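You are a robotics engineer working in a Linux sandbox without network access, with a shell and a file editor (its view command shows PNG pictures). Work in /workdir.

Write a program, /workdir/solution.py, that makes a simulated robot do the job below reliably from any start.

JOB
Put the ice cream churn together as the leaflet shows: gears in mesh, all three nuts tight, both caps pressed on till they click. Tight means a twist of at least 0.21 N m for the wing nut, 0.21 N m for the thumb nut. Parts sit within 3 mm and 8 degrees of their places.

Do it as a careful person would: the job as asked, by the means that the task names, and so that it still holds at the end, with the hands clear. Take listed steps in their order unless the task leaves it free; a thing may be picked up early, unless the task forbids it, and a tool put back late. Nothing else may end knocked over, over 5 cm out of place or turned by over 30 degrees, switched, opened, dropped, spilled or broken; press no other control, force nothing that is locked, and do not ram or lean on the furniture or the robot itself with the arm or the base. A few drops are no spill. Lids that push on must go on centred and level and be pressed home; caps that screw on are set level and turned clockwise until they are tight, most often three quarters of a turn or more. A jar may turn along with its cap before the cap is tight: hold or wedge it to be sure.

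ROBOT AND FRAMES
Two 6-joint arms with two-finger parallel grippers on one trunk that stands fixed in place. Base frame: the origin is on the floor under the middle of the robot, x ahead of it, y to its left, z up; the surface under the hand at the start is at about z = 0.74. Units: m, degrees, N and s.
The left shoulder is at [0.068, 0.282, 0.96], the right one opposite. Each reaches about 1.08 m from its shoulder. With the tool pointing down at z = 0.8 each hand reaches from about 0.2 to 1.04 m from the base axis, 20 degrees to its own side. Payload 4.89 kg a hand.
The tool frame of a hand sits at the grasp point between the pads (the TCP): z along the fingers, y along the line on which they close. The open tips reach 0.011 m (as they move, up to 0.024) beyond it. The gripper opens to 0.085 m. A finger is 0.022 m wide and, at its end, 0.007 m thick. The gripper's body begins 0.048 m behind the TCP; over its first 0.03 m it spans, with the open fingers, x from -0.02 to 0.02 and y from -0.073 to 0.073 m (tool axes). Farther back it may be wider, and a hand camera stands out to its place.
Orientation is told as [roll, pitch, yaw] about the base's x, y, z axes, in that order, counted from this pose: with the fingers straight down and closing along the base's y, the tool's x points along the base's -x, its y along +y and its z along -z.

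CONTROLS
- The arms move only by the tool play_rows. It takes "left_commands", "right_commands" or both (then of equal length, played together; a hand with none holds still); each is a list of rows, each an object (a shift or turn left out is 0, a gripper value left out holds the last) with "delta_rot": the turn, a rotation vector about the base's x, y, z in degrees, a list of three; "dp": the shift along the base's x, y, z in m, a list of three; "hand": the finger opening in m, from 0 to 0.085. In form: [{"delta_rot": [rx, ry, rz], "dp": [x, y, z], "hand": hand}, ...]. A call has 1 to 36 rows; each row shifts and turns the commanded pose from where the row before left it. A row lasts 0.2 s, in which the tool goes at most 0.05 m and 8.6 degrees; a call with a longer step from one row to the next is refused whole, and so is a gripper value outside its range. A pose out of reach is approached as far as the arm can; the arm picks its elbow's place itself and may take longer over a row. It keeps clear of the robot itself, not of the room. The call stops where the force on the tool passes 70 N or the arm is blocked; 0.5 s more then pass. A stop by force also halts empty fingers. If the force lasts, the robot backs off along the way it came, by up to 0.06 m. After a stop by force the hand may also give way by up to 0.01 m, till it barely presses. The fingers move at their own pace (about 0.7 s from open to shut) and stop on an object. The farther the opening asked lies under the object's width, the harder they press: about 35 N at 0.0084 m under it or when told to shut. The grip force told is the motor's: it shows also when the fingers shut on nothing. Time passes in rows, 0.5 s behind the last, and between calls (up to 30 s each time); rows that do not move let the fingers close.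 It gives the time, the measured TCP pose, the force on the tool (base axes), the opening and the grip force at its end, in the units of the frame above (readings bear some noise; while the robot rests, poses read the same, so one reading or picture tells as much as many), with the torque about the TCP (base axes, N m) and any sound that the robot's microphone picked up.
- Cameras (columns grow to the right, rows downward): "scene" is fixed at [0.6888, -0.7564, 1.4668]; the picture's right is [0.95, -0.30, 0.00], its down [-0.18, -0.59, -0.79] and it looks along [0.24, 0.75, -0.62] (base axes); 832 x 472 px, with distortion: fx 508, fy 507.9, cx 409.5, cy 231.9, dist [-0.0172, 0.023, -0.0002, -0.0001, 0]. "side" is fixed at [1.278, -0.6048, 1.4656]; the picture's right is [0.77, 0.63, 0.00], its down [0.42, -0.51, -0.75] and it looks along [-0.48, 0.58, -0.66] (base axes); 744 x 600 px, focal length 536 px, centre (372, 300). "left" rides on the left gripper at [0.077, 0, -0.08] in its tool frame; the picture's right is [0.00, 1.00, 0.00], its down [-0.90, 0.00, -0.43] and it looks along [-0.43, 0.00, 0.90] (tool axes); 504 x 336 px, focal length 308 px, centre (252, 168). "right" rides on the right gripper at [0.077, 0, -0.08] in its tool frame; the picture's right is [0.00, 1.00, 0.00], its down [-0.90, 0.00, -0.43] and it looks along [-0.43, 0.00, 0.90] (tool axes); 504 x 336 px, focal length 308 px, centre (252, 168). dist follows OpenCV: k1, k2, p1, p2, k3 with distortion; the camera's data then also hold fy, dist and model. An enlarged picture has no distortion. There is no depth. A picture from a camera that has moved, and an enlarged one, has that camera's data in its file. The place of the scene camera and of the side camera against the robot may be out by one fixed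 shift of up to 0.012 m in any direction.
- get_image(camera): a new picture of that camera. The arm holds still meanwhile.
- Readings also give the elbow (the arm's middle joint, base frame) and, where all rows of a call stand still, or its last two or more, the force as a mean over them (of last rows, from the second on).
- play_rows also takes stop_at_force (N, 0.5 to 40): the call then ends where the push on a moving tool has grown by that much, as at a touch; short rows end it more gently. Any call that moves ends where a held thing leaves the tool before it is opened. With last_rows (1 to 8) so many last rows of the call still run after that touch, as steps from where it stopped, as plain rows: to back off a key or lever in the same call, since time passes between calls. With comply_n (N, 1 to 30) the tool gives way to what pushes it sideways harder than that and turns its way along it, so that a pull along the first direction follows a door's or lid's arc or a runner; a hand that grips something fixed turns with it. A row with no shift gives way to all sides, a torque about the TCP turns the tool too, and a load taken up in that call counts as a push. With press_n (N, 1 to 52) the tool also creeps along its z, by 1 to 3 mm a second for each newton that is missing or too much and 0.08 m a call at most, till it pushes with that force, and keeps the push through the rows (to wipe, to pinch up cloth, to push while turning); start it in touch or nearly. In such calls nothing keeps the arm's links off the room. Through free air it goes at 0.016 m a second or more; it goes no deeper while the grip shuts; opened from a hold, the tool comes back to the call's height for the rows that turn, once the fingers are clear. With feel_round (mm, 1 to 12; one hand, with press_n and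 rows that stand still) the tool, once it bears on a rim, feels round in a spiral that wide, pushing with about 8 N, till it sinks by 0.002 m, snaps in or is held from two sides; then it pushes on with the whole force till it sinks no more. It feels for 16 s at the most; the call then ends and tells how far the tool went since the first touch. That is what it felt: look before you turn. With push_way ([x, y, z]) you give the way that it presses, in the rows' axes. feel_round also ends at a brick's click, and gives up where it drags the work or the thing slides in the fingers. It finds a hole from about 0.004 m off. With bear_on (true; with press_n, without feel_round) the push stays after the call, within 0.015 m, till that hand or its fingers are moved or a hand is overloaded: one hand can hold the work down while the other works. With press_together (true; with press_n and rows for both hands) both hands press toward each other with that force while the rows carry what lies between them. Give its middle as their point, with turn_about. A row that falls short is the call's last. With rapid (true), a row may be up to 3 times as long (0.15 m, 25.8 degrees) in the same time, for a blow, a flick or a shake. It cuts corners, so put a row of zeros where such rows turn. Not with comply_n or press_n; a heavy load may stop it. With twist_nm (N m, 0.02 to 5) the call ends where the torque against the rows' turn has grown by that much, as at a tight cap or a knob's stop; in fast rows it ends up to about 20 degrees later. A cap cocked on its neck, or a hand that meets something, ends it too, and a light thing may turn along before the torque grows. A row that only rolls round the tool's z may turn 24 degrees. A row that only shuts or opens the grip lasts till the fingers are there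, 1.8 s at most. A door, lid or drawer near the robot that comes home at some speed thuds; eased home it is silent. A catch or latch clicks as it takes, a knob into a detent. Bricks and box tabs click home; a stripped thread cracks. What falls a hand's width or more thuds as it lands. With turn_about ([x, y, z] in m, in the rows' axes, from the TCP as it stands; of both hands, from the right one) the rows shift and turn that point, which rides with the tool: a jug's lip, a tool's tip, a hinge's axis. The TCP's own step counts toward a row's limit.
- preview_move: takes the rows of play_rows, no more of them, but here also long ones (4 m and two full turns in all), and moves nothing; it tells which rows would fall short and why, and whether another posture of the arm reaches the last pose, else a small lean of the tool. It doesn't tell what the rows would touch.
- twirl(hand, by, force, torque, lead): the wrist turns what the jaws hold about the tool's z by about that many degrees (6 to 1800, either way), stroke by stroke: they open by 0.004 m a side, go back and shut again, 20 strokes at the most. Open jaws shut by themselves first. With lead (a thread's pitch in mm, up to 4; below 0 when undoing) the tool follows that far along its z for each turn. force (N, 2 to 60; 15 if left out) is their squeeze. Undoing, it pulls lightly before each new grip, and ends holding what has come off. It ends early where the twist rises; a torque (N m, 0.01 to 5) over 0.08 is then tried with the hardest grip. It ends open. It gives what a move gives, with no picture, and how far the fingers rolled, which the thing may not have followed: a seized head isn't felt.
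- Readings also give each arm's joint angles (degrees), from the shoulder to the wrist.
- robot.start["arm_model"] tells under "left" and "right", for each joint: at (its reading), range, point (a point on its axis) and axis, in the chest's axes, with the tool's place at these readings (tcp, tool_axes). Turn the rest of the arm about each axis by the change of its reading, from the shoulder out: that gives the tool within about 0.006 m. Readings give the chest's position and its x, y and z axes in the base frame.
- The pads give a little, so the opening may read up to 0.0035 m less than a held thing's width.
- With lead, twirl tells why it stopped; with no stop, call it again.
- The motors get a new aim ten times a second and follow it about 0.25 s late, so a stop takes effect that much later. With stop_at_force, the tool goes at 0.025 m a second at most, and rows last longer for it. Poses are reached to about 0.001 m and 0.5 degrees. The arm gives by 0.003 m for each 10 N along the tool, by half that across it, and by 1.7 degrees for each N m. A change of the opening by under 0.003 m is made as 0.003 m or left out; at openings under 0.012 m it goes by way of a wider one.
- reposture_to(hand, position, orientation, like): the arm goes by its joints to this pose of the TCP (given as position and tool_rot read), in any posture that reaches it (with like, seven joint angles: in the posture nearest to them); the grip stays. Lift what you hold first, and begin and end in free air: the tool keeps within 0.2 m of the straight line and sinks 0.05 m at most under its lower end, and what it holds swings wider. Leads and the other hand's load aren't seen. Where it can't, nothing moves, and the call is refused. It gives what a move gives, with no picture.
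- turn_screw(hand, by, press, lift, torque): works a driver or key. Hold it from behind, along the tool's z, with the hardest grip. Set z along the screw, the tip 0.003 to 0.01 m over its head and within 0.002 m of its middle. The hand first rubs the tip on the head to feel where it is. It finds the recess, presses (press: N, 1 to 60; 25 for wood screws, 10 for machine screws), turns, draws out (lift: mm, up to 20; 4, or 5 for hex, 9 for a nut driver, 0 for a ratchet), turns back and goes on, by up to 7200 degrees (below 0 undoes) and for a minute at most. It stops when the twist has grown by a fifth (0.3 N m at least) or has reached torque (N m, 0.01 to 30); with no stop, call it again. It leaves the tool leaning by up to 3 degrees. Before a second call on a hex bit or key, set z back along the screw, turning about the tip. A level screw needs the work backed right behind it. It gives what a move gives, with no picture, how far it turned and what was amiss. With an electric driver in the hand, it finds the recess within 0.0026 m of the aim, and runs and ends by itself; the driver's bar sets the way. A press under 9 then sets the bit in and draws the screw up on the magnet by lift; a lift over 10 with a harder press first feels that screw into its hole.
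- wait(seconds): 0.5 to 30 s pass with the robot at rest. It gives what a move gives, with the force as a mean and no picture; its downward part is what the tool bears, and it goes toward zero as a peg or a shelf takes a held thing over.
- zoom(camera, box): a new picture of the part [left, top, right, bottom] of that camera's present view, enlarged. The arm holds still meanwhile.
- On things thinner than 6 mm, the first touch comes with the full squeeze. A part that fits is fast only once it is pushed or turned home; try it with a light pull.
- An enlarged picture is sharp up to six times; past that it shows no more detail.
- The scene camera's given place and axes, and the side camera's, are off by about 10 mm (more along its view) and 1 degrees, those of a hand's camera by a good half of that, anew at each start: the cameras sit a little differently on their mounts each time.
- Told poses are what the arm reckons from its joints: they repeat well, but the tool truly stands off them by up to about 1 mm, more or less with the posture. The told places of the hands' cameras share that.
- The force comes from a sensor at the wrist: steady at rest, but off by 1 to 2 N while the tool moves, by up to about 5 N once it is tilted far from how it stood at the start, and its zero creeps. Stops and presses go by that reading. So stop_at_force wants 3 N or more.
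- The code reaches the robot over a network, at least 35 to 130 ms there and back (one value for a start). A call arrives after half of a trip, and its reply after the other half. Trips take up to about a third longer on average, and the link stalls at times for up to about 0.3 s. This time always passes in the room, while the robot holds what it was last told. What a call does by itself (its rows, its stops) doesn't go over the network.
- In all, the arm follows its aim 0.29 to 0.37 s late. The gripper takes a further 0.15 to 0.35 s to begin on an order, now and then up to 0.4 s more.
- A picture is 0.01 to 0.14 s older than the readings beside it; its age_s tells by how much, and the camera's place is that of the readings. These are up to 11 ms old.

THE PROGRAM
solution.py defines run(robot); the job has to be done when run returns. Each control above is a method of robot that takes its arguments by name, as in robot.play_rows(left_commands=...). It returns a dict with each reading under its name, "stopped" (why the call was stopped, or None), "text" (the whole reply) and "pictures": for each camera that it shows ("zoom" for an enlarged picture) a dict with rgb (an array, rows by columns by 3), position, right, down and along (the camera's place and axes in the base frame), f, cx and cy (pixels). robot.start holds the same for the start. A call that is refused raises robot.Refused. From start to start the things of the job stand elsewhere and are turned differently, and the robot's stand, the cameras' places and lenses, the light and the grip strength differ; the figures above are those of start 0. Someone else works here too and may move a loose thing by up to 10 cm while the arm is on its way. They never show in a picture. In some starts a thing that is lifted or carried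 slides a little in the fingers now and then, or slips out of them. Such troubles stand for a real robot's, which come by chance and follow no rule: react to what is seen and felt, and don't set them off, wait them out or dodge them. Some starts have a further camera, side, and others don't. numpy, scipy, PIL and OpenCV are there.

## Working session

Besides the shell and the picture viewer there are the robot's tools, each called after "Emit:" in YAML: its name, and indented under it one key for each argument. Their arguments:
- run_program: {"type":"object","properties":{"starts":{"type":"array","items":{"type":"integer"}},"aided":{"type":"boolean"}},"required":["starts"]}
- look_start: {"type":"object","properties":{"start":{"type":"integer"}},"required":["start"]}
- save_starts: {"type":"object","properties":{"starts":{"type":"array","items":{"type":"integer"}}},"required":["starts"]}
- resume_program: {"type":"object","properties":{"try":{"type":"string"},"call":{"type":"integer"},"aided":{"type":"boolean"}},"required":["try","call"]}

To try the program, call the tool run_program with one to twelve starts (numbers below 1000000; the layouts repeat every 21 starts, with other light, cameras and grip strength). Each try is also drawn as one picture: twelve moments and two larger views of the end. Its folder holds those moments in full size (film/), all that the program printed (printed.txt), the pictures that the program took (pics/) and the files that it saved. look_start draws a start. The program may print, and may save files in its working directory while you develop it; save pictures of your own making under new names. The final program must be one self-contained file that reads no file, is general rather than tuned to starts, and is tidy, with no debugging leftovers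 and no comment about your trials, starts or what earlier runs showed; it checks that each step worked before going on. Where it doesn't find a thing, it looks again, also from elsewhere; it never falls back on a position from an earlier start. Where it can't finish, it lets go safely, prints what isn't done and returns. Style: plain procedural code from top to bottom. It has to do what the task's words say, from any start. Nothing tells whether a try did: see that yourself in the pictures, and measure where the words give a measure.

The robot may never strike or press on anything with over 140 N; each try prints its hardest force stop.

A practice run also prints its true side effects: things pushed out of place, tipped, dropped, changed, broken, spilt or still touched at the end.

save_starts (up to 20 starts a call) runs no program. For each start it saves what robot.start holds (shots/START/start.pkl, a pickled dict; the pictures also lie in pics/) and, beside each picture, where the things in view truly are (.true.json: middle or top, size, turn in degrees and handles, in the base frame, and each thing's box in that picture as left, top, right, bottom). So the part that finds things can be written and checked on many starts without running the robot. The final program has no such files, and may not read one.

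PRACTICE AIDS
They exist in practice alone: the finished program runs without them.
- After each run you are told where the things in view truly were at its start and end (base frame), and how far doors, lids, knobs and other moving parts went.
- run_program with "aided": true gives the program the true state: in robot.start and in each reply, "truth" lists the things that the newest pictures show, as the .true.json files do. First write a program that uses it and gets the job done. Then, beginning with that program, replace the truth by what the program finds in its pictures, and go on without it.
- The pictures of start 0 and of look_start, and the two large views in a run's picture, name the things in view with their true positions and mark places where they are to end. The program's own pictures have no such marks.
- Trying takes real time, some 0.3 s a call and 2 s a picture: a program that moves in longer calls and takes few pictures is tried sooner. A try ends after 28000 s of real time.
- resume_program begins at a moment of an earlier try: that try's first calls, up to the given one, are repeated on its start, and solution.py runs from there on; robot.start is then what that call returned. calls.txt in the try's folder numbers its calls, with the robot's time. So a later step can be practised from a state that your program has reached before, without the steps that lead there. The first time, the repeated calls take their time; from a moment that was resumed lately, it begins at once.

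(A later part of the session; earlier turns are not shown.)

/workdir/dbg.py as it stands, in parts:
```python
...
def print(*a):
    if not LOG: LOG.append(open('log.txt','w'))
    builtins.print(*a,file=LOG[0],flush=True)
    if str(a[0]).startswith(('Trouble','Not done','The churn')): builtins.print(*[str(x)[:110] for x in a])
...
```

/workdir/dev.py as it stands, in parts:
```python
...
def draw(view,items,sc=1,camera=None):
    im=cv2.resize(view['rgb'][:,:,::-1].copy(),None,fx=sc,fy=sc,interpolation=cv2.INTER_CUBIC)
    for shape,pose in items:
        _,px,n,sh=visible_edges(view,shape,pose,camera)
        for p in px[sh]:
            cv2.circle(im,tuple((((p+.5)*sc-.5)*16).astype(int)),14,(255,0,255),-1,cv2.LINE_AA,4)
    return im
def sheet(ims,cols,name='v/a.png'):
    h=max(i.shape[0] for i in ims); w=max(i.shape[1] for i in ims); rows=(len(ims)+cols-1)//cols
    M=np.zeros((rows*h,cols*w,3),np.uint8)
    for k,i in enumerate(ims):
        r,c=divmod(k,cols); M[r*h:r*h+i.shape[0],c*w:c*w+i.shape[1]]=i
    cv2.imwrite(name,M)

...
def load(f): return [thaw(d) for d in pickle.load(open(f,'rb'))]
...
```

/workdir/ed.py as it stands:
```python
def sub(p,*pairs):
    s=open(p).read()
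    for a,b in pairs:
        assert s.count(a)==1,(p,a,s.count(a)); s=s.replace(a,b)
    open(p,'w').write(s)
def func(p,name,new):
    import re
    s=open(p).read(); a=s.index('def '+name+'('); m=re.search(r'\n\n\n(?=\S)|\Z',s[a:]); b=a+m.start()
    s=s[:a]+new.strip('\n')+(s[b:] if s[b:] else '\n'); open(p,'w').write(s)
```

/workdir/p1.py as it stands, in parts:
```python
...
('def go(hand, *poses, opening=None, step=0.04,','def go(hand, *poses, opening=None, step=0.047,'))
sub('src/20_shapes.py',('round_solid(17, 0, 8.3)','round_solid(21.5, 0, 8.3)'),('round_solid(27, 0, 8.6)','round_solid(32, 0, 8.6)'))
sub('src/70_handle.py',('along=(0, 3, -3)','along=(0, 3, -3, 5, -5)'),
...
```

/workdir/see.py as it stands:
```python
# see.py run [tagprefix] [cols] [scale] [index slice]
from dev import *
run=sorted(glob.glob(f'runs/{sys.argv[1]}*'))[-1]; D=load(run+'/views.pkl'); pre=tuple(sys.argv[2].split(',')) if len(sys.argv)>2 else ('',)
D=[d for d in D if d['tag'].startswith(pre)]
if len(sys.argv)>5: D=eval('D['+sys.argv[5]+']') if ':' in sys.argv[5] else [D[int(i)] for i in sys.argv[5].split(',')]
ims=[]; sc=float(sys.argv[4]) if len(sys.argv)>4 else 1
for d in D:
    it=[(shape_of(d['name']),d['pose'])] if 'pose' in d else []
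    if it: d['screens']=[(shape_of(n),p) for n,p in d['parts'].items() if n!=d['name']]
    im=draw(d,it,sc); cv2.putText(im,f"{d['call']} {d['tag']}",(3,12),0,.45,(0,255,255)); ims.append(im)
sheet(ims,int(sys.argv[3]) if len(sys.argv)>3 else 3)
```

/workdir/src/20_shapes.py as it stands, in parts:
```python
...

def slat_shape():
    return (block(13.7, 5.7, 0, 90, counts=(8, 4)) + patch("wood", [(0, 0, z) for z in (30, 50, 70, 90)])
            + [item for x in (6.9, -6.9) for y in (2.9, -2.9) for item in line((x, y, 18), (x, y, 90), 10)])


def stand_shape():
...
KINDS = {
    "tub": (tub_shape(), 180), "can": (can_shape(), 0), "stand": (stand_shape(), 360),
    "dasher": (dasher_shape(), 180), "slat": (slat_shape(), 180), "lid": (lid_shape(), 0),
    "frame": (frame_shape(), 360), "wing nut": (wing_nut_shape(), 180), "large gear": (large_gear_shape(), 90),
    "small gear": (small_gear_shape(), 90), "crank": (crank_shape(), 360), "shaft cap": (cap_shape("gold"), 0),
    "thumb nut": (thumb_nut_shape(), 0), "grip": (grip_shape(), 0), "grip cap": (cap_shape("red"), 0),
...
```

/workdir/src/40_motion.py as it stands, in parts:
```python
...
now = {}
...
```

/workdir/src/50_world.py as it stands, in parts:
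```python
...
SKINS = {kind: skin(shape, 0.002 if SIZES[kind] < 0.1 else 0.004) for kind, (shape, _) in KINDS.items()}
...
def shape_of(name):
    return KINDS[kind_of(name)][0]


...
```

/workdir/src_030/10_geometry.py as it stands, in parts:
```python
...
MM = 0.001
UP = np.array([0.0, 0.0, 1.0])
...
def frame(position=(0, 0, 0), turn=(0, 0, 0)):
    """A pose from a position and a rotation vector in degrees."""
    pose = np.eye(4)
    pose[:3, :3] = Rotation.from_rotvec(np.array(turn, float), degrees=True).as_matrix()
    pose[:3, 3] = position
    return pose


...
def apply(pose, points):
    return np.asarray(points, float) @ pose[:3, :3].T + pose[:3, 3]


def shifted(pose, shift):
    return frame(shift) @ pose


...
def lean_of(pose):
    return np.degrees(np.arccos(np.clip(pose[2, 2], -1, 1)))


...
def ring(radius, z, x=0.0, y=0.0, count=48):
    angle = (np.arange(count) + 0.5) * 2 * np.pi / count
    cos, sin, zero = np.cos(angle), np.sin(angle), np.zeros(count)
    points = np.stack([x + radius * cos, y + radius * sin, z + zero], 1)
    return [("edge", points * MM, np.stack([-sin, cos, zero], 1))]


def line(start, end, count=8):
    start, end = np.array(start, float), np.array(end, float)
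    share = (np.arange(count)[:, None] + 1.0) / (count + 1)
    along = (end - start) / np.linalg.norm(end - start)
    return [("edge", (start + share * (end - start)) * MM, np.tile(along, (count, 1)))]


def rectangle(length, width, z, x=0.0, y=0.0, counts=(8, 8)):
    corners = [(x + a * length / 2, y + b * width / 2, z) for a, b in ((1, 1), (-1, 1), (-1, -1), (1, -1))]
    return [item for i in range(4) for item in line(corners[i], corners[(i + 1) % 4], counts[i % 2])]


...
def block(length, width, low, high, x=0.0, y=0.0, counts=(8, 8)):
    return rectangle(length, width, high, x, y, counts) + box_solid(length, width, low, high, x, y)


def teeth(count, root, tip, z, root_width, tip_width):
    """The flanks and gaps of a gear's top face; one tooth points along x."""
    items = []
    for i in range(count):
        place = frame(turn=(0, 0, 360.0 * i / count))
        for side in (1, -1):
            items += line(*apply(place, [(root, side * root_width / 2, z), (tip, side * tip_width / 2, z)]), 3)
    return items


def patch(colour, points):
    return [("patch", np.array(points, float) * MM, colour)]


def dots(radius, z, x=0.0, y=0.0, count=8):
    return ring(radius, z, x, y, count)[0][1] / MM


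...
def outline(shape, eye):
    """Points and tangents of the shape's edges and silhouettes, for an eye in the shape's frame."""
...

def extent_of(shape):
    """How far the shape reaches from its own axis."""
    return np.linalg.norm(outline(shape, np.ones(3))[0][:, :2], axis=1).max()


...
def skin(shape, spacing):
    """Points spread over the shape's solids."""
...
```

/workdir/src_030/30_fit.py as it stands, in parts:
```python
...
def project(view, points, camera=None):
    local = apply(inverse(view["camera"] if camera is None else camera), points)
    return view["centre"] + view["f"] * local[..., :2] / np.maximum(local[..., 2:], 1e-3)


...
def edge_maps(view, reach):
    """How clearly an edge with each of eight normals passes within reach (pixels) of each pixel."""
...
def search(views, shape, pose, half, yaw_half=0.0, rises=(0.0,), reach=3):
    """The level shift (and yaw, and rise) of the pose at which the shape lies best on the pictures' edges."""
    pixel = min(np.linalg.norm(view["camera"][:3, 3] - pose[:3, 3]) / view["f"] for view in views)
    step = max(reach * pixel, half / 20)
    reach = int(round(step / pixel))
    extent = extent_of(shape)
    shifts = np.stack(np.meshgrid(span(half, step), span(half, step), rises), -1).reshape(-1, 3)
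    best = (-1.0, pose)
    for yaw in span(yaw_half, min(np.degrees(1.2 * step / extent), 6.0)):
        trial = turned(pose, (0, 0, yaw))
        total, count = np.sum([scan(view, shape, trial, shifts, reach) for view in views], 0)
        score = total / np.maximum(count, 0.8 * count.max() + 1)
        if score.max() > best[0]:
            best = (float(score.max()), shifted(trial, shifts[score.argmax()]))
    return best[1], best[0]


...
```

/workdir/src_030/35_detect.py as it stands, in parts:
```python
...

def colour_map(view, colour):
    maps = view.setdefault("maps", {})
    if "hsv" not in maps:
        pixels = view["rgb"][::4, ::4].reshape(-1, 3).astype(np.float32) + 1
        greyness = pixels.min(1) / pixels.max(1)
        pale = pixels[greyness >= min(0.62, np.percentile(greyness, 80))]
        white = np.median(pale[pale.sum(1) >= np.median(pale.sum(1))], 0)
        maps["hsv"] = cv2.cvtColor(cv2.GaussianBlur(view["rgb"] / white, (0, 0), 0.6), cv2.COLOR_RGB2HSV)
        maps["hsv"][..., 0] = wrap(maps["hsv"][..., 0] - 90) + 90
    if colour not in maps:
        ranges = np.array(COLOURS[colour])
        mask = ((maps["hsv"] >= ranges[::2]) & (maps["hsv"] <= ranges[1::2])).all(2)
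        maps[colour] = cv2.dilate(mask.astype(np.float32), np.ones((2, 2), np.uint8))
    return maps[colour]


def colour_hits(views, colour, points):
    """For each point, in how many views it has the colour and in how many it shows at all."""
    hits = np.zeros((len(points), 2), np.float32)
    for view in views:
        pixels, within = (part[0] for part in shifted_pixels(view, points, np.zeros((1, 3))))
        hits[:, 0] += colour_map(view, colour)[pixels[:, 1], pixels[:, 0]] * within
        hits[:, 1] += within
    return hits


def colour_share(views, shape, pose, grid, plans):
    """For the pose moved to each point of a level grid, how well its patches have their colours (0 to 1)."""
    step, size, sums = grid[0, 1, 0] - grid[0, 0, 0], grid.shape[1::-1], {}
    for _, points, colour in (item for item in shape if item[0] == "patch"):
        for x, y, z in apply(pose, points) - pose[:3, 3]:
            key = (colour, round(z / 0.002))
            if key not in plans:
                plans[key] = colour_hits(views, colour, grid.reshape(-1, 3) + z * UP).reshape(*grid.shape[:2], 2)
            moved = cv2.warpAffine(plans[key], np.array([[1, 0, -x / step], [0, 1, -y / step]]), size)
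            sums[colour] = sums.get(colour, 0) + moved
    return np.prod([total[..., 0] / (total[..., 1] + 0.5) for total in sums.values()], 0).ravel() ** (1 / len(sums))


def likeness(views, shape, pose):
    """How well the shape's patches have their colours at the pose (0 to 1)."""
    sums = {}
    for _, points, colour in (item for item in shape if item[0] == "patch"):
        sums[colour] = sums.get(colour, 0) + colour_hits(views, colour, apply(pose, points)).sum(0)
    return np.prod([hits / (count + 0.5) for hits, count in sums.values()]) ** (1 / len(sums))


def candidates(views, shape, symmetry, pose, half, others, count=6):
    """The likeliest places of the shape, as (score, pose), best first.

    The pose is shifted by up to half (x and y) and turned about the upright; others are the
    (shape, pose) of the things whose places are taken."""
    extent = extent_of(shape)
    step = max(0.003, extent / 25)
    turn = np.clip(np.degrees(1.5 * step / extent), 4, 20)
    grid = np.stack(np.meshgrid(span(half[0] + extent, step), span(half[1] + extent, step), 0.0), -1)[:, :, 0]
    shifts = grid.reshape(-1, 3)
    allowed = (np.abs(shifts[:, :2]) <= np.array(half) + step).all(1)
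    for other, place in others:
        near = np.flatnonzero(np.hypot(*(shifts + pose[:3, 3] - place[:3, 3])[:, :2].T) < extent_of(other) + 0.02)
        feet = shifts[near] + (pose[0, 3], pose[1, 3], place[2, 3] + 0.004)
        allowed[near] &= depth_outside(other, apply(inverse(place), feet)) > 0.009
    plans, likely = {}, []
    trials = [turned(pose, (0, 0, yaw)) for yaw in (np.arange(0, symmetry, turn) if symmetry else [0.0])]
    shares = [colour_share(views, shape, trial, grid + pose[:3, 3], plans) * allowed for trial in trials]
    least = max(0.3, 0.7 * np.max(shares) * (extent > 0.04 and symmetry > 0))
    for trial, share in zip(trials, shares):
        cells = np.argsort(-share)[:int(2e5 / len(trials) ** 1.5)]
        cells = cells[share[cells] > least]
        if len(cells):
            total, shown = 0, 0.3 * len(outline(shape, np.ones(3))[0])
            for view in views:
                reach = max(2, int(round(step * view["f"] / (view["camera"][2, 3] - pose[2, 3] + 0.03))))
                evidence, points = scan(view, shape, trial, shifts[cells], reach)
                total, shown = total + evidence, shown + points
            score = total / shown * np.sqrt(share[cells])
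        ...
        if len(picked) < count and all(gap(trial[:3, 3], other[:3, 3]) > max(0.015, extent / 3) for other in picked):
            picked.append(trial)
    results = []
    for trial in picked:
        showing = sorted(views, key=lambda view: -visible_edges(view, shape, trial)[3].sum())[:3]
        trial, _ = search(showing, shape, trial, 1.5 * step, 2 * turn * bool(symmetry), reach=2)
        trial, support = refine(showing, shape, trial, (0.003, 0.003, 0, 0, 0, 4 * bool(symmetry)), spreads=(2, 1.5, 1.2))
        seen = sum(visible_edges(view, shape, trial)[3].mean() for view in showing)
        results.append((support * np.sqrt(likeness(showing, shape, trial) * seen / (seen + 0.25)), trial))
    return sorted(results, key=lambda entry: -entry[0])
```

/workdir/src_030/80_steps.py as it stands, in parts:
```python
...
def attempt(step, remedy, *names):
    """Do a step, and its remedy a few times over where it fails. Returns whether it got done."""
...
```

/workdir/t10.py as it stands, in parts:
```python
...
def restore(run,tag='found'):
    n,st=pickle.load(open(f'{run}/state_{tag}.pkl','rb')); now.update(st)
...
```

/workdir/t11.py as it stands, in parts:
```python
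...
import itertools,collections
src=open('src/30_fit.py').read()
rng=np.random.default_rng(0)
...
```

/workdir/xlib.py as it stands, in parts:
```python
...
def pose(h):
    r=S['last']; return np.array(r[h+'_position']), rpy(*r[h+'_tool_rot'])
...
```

View /workdir/runs/031_start15/film.png

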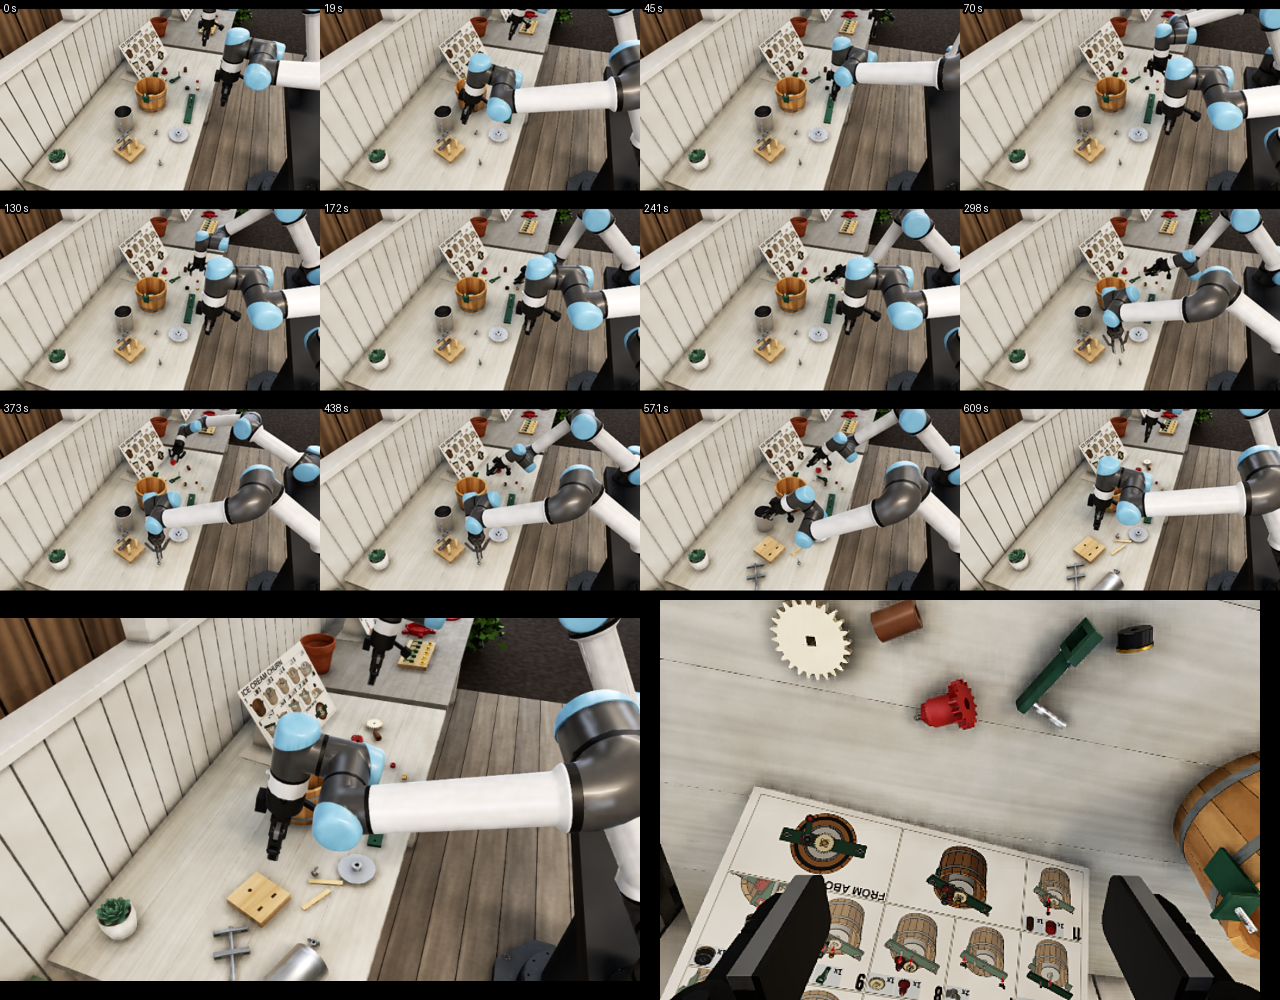

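```bash
cd /workdir && tail -4 runs/031_start15/calls.txt | cut -c1-200; python3 see.py 031_start15 survey 3 0.9 "8:16"
```

```text
292 606.5 s get_image
293 608.4 s play_rows
294 608.5 s get_image
295 608.5 s get_image
```

View /workdir/v/a.png

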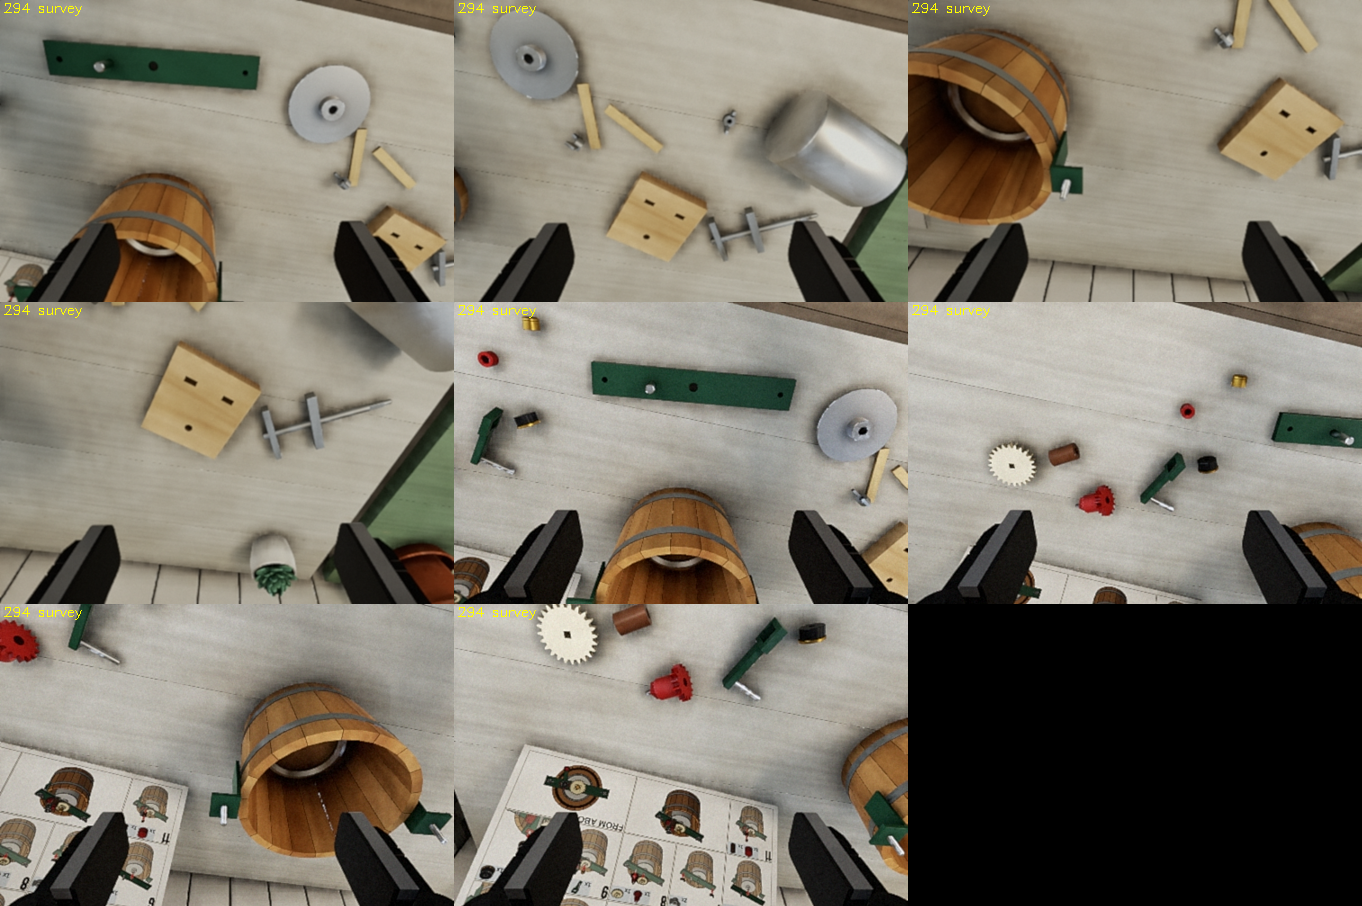

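```bash
cd /workdir
python3 see.py 031_start13 survey 3 0.9 "9,11,13,15" && cp v/a.png v/b.png && python3 see.py 031_start16 survey 3 0.9 "9,11,13,15" && python3 - <<'E'
import cv2,numpy as np
a=cv2.imread('/workdir/v/a.png');b=cv2.imread('/workdir/v/b.png');h,w=a.shape[0]//2,a.shape[1]//3
t=lambda m:[m[:h,:w],m[:h,w:2*w],m[:h,2*w:],m[h:,:w]]
B,A=t(b),t(a)
cv2.imwrite('/workdir/v/a.png',np.vstack([np.hstack([B[0],B[2],B[3]]),np.hstack([A[0],A[2],A[3]])]))
E
```

```text
(no output)
```

View /workdir/v/a.png

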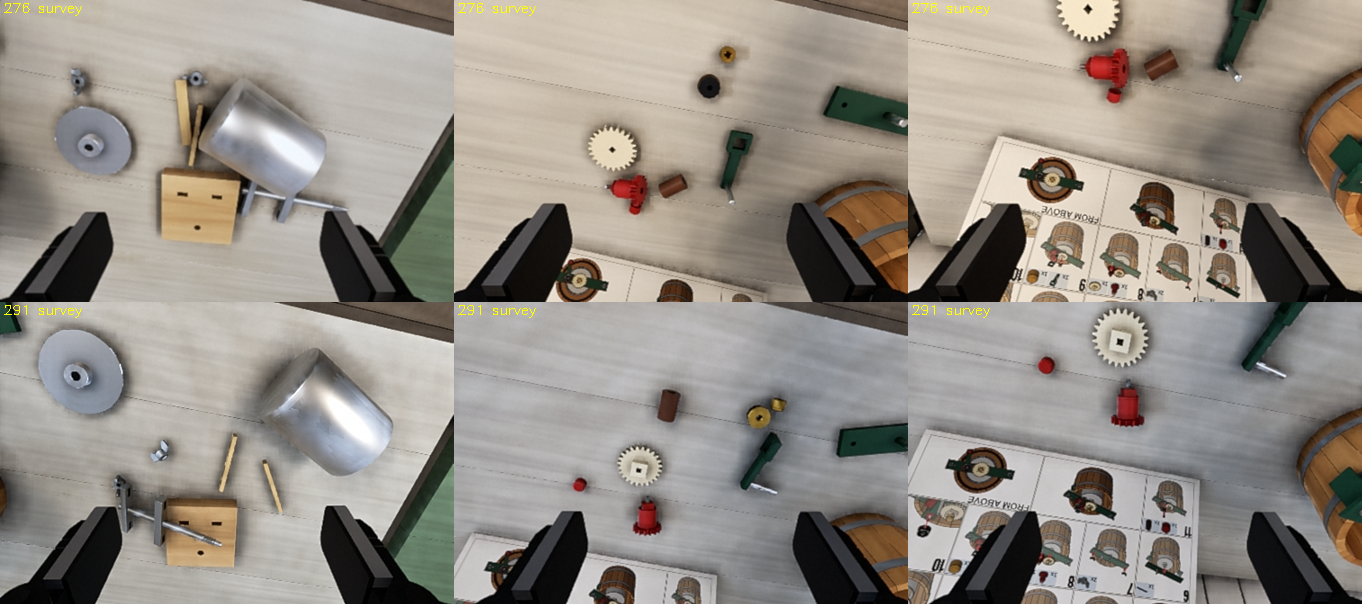

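```bash
cd /workdir && cat > p2.py <<'E'
from ed import *
sub('src/10_geometry.py',
('''def teeth(count,''','''def box_edges(length, width, low, high, x=0.0, counts=(8, 8, 3)):
    """The lower and the upright edges of a box."""
    corners = [(x + a * length / 2, b * width / 2) for a in (1, -1) for b in (1, -1)]
    return (rectangle(length, width, low, x, 0, counts)
            + [item for corner in corners for item in line((*corner, low), (*corner, high), counts[2])])


def teeth(count,'''),
('''def patch(colour, points):
    return [("patch", np.array(points, float) * MM, colour)]
''','''def patch(colour, points, leans=(0, 45)):
    """Points that show in a colour while the part leans within that range."""
    return [("patch", np.array(points, float) * MM, colour, leans)]


def patches(shape, pose):
    return [item[1:3] for item in shape if item[0] == "patch" and item[3][0] <= lean_of(pose) <= item[3][1]]
'''),
('''def extent_of(shape):
    """How far the shape reaches from its own axis."""
    return np.linalg.norm(outline(shape, np.ones(3))[0][:, :2], axis=1).max()
''','''def extent_of(shape, pose):
    """How far the shape reaches, on the level, from its own origin."""
    return np.linalg.norm(outline(shape, np.ones(3))[0] @ pose[:2, :3].T, axis=1).max()
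'''))
func('src/20_shapes.py','slat_shape','''
def slat_shape():
    return (block(13.7, 5.7, 0, 90, counts=(8, 5)) + box_edges(13.7, 5.7, 0, 90, counts=(8, 5, 12))
            + patch("wood", [(0, 0, z) for z in (30, 50, 70, 90)]))
''')
open('src/20_shapes.py','a').write('''
FALLEN, ON_SIDE, OVERTURNED = (45, 180), (45, 150), (150, 180)


def fallen_cap(colour):
    return (ring(3.4, 0, count=24) + patch(colour, dots(4, 6, count=6), ON_SIDE)
            + patch(colour, dots(6.5, 0), OVERTURNED) + patch("dark", dots(1, 0, count=2), OVERTURNED))


# kind: the turns that lay it into the poses in which it can come to rest, and the edges and colours that show only then
RESTS = {
    "can": ([(90, 0, 0)], patch("busy", np.vstack([dots(48, 0), dots(48, 118)]), FALLEN)),
    "dasher": ([(90, 0, 0), (0, 90, 0)],
               box_edges(83.8, 15.9, 9, 18.5)[4:] + box_edges(83.8, 15.9, 67.5, 79.5)[4:] + ring(5, 0, count=16)
               + patch("busy", [(0, 0, z) for z in range(10, 171, 20)] + [(x, 0, z) for x in (40, -40) for z in (14, 73)], FALLEN)),
    "slat": ([(90, 0, 0), (0, 90, 0)], patch("wood", [(0, 0, z) for z in range(5, 90, 10)], FALLEN)),
    "frame": ([(90, 0, 0), (-90, 0, 0)], box_edges(252, 40, 0, 10, counts=(40, 10, 3))
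              + patch("green", [(x, y, 5) for x in range(-120, 121, 30) for y in (-12, 12)], FALLEN)),
    "wing nut": ([(90, 0, 0), (88, 16, 16), (88, -16, -16), (180, 0, 0)],
                 ring(3.35, 0, count=16) + patch("busy", [(0, 0, 5), (13, 0, 14), (-13, 0, 14)], FALLEN)),
    "large gear": ([(180, 0, 0), (90, 0, 0)], teeth(24, 27.5, 32.5, 0, 4.6, 1.55) + rectangle(7.4, 7.4, 0, counts=(6, 6))
                   + patch("cream", dots(22, 3), FALLEN)),
    "small gear": ([(104, 0, 0)], teeth(16, 17.5, 22.4, 0, 4.5, 1.45) + ring(5.5, 0, count=20)
                   + patch("red", np.vstack([dots(15, 4, count=4), dots(8, 18, count=4), dots(8, 32, count=4)]), FALLEN)),
    "crank": ([(96, 0, 0), (-96, 0, 0), (0, 150, 0)], box_edges(61, 15.9, 0, 9, 45.3, (16, 5, 3))
              + box_edges(29.7, 29.7, 0, 10)[4:] + rectangle(17.7, 17.7, 0)
              + patch("green", [(0, 12, 5), (0, -12, 5), (-12, 0, 5)] + [(x, 0, 4.5) for x in (14, 30, 46, 60, 72)], FALLEN)),
    "shaft cap": ([(90, 0, 0), (180, 0, 0)], fallen_cap("gold")),
    "grip cap": ([(90, 0, 0), (180, 0, 0)], fallen_cap("red")),
    "thumb nut": ([(92, 0, 0), (180, 0, 0)], ring(3.65, 0, count=32) + ring(13.7, 2, count=36)
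                  + patch("black", dots(8, 10), ON_SIDE) + patch("gold", dots(9, 0), OVERTURNED)),
    "grip": ([(90, 0, 0), (180, 0, 0)], ring(4.5, 0, count=24)
             + patch("brown", [(0, 0, z) for z in (8, 14, 22, 28)], ON_SIDE) + patch("brown", dots(8.5, 0), OVERTURNED)),
}
''')
sub('src/30_fit.py',('extent = extent_of(shape)\n','extent = extent_of(shape, pose)\n'))
sub('src/35_detect.py',('extent = extent_of(shape)\n','extent = extent_of(shape, pose)\n'),('extent_of(other) +','extent_of(other, place) +'),
('''    for _, points, colour in (item for item in shape if item[0] == "patch"):
        for x''','''    for points, colour in patches(shape, pose):
        for x'''),
('''    for _, points, colour in (item for item in shape if item[0] == "patch"):
        sums''','''    for points, colour in patches(shape, pose):
        sums'''),
('''def colour_map(view, colour):
    maps = view.setdefault("maps", {})
''','''def colour_map(view, colour):
    """Which pixels have the colour; "busy" stands for any colour close to a clear edge."""
    maps = view.setdefault("maps", {})
    if colour == "busy" and colour not in maps:
        maps[colour] = cv2.dilate((edge_maps(view, 1).max(0) > 0.6).astype(np.float32), np.ones((9, 9), np.uint8))
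'''))
E
python3 p2.py
cat > t13.py <<'E'
# wide search of fallen parts on the last survey of a run
from dev import *
from t10 import restore
run=sys.argv[1]; D=load(run+'/views.pkl'); restore(run); now['views']=V=[d for d in D if d['tag']=='survey'][-8:]
known={n:now['parts'][n] for n in('tub','frame','lid','stand')}
others=[(shape_of(n),p) for n,p in known.items()]
for view in V: view.update(screens=others,camera=view['told']@now['correction'][view['hand']])
items=[]
for kind in sys.argv[2:] or [k for k in RESTS if k!='frame']:
    t=time.time(); side=1 if kind in('can','dasher','slat','wing nut') else -1; res=[]
    for turn in [(0,0,0)]*(kind not in('slat','dasher'))+RESTS[kind][0]:
        sh=KINDS[kind][0]+(RESTS[kind][1] if any(turn) else []); P=frame((.85,.35*side,0),turn); P=shifted(P,(.74-apply(P,SKINS[kind])[:,2].min())*UP)
        sym=KINDS[kind][1] if abs(P[2,2])>.99 else 360
        res+=[(s,p,sh,turn) for s,p in candidates(V,sh,sym,P,(.24,.28),others,4)]
    res.sort(key=lambda e:-e[0]); print(kind,f't {time.time()-t:.1f}',[(round(s,2),*(p[:2,3]*1e3).round().astype(int).tolist(),u) for s,p,_,u in res[:4]])
    items+=[(sh,p) for s,p,sh,_ in res[:2 if kind in('wing nut',) else 4 if kind=='slat' else 1]]
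sheet([draw(V[i],items,1.4) for i in (1,3,5,7)],2)
E
python3 t13.py runs/031_start15
```

```text
can t 13.1 [(np.float64(0.36), 1026, 66, (90, 0, 0)), (np.float64(0.29), 883, 102, (90, 0, 0)), (np.float64(0.24), 1104, 72, (90, 0, 0)), (np.float64(0.19), 1093, 578, (0, 0, 0))]
dasher t 42.5 [(np.float64(0.7), 946, 493, (90, 0, 0)), (np.float64(0.47), 901, 568, (90, 0, 0)), (np.float64(0.41), 1026, 149, (0, 90, 0)), (np.float64(0.38), 1067, 107, (0, 90, 0))]
slat t 12.4 [(np.float64(0.7), 800, 386, (90, 0, 0)), (np.float64(0.7), 754, 308, (90, 0, 0)), (np.float64(0.65), 816, 301, (90, 0, 0)), (np.float64(0.64), 729, 277, (90, 0, 0))]
wing nut t 36.6 [(np.float64(0.6), 921, 478, (88, 16, 16)), (np.float64(0.59), 809, 281, (180, 0, 0)), (np.float64(0.58), 893, 531, (90, 0, 0)), (np.float64(0.57), 892, 531, (88, 16, 16))]
large gear t 16.5 [(np.float64(0.74), 840, -468, (180, 0, 0)), (np.float64(0.42), 827, -430, (90, 0, 0)), (np.float64(0.42), 843, -472, (0, 0, 0)), (np.float64(0.39), 823, -426, (90, 0, 0))]
small gear t 4.7 [(np.float64(0.61), 862, -331, (104, 0, 0)), (np.float64(0.41), 880, -374, (104, 0, 0)), (np.float64(0.37), 859, -364, (104, 0, 0)), (np.float64(0.35), 868, -327, (0, 0, 0))]
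crank t 6.0 [(np.float64(0.57), 794, -253, (-96, 0, 0)), (np.float64(0.4), 799, -243, (96, 0, 0)), (np.float64(0.38), 1003, -450, (0, 150, 0)), (np.float64(0.38), 848, -276, (96, 0, 0))]
shaft cap t 2.2 [(np.float64(0.79), 674, -197, (90, 0, 0)), (np.float64(0.73), 660, -199, (90, 0, 0)), (np.float64(0.53), 667, -198, (0, 0, 0)), (np.float64(0.47), 1078, -459, (0, 0, 0))]
grip cap t 2.4 [(np.float64(0.77), 718, -250, (180, 0, 0)), (np.float64(0.73), 718, -251, (0, 0, 0)), (np.float64(0.59), 865, -324, (90, 0, 0)), (np.float64(0.58), 710, -252, (90, 0, 0))]
thumb nut t 3.6 [(np.float64(0.64), 1074, -485, (0, 0, 0)), (np.float64(0.62), 790, -200, (92, 0, 0)), (np.float64(0.49), 1072, -501, (0, 0, 0)), (np.float64(0.48), 778, -207, (92, 0, 0))]
grip t 6.1 [(np.float64(0.78), 820, -416, (90, 0, 0)), (np.float64(0.77), 802, -385, (90, 0, 0)), (np.float64(0.45), 1049, -302, (180, 0, 0)), (np.float64(0.44), 1084, -293, (0, 0, 0))]
```

View /workdir/v/a.png

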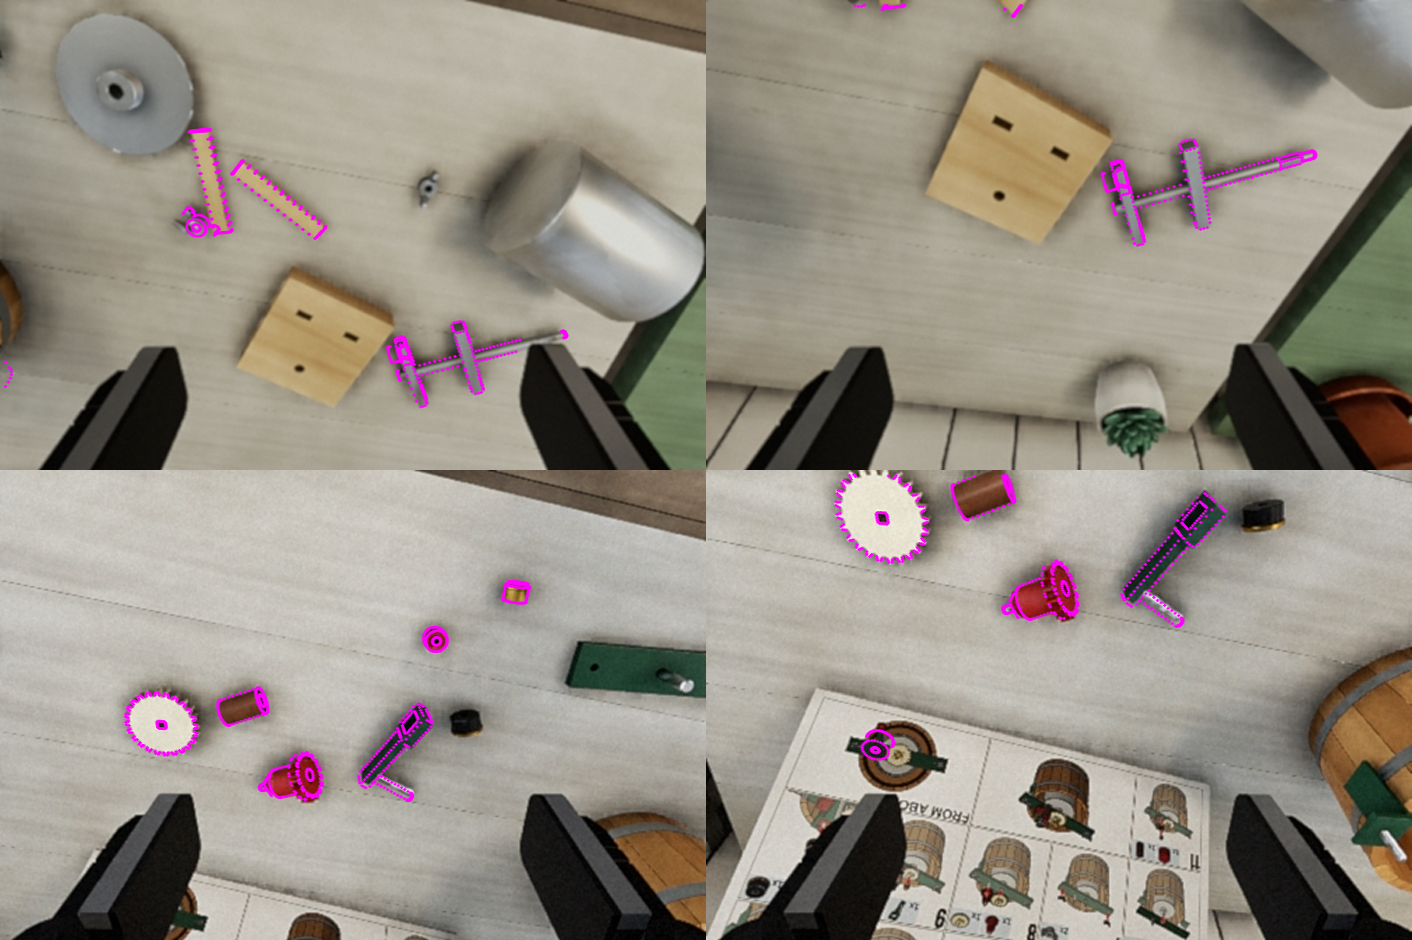

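```bash
cd /workdir && cat > p3.py <<'E'
from ed import *
sub('src/35_detect.py',
('''        hits[:, 0] += colour_map(view, colour)[pixels[:, 1], pixels[:, 0]] * within
''','''        cells = pixels[:, 1], pixels[:, 0]
        hits[:, 0] += colour_map(view, colour)[cells] * within * (1 - 0.4 * view["known"][cells] if "known" in view else 1)
'''),
('''def colour_hits(''','''def known_mask(view, things):
    """The pixels that the things, a list of (shape, pose), cover."""
    mask = np.zeros(view["size"][::-1], np.uint8)
    for shape, pose in things:
        for item in (item for item in shape if item[0] in ("box", "round")):
            pixels = np.clip(project(view, apply(pose, skin([item], 0.012))), -2e4, 2e4).astype(np.int32)
            cv2.fillConvexPoly(mask, cv2.convexHull(pixels), 1)
    return cv2.dilate(mask, np.ones((9, 9), np.uint8))


def colour_hits('''),
('''def candidates(''','''def calm(views, shape, pose):
    """1 where the bench around the shape is mostly bare, less amid a tangle of edges such as the leaflet's drawings."""
    body = apply(pose, outline(shape, np.ones(3))[0])
    middle = np.append(body.mean(0)[:2], body[:, 2].min())
    radius = np.linalg.norm((body - middle)[:, :2], axis=1).max() + 0.015
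    busy, seen = colour_hits(views, "busy", middle + dots(radius, 0, count=24)).sum(0)
    return 1 - 0.7 * max(0.0, busy / (seen + 1) - 0.35)


def candidates('''),
('''        results.append((support * np.sqrt(likeness(showing, shape, trial) * seen / (seen + 0.25)), trial))''',
'''        merit = support * calm(showing, shape, trial) * np.sqrt(likeness(showing, shape, trial) * seen / (seen + 0.25))
        results.append((merit, trial))'''),
('[:int(2e5 / len(trials) ** 1.5)]','[:max(500, int(2e5 / len(trials) ** 1.5))]'))
E
python3 p3.py
sed -i "s/^items=\[\]/for view in V: view['known']=known_mask(view,others)\nitems=[]/; s/(round(s,2),/(round(float(s),2),/" t13.py
python3 t13.py runs/031_start13 slat "wing nut" can dasher "thumb nut"; cp v/a.png v/b.png;  python3 t13.py runs/031_start16 slat "wing nut" can dasher "thumb nut"
python3 - <<'E'
import cv2,numpy as np
a=cv2.imread('/workdir/v/a.png');b=cv2.imread('/workdir/v/b.png');h=a.shape[0]//2
cv2.imwrite('/workdir/v/a.png',np.vstack([b[:h],a[:h]]))
E
```

```text
slat t 3.5 [(0.7, 716, 347, (90, 0, 0)), (0.69, 804, 367, (90, 0, 0)), (0.69, 741, 377, (0, 90, 0)), (0.68, 831, 376, (0, 90, 0))]
wing nut t 28.0 [(0.72, 741, 222, (0, 0, 0)), (0.51, 743, 231, (88, 16, 16)), (0.51, 743, 232, (88, -16, -16)), (0.49, 709, 365, (0, 0, 0))]
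can t 8.1 [(0.52, 733, 402, (90, 0, 0)), (0.4, 779, 509, (90, 0, 0)), (0.31, 752, 503, (90, 0, 0)), (0.29, 814, 495, (90, 0, 0))]
dasher t 28.7 [(0.5, 860, 457, (90, 0, 0)), (0.31, 825, 437, (0, 90, 0)), (0.31, 769, 360, (0, 90, 0)), (0.29, 862, 619, (0, 90, 0))]
thumb nut t 4.0 [(0.52, 707, -284, (0, 0, 0)), (0.39, 1071, -453, (92, 0, 0)), (0.35, 1072, -438, (92, 0, 0)), (0.32, 1066, -446, (0, 0, 0))]
slat t 3.3 [(0.85, 766, 425, (0, 90, 0)), (0.85, 856, 424, (0, 90, 0)), (0.74, 798, 475, (0, 90, 0)), (0.74, 875, 522, (0, 90, 0))]
wing nut t 27.4 [(0.6, 877, 273, (0, 0, 0)), (0.59, 815, 332, (88, -16, -16)), (0.58, 816, 332, (88, 16, 16)), (0.55, 817, 335, (90, 0, 0))]
can t 6.9 [(0.46, 733, 568, (90, 0, 0)), (0.35, 849, 321, (90, 0, 0)), (0.31, 817, 536, (90, 0, 0)), (0.27, 758, 533, (90, 0, 0))]
dasher t 28.6 [(0.4, 890, 269, (0, 90, 0)), (0.36, 1014, 362, (90, 0, 0)), (0.35, 921, 265, (90, 0, 0)), (0.35, 968, 320, (90, 0, 0))]
thumb nut t 3.1 [(0.54, 728, -220, (180, 0, 0)), (0.37, 1063, -558, (92, 0, 0)), (0.32, 712, -199, (180, 0, 0)), (0.32, 1077, -568, (0, 0, 0))]
```

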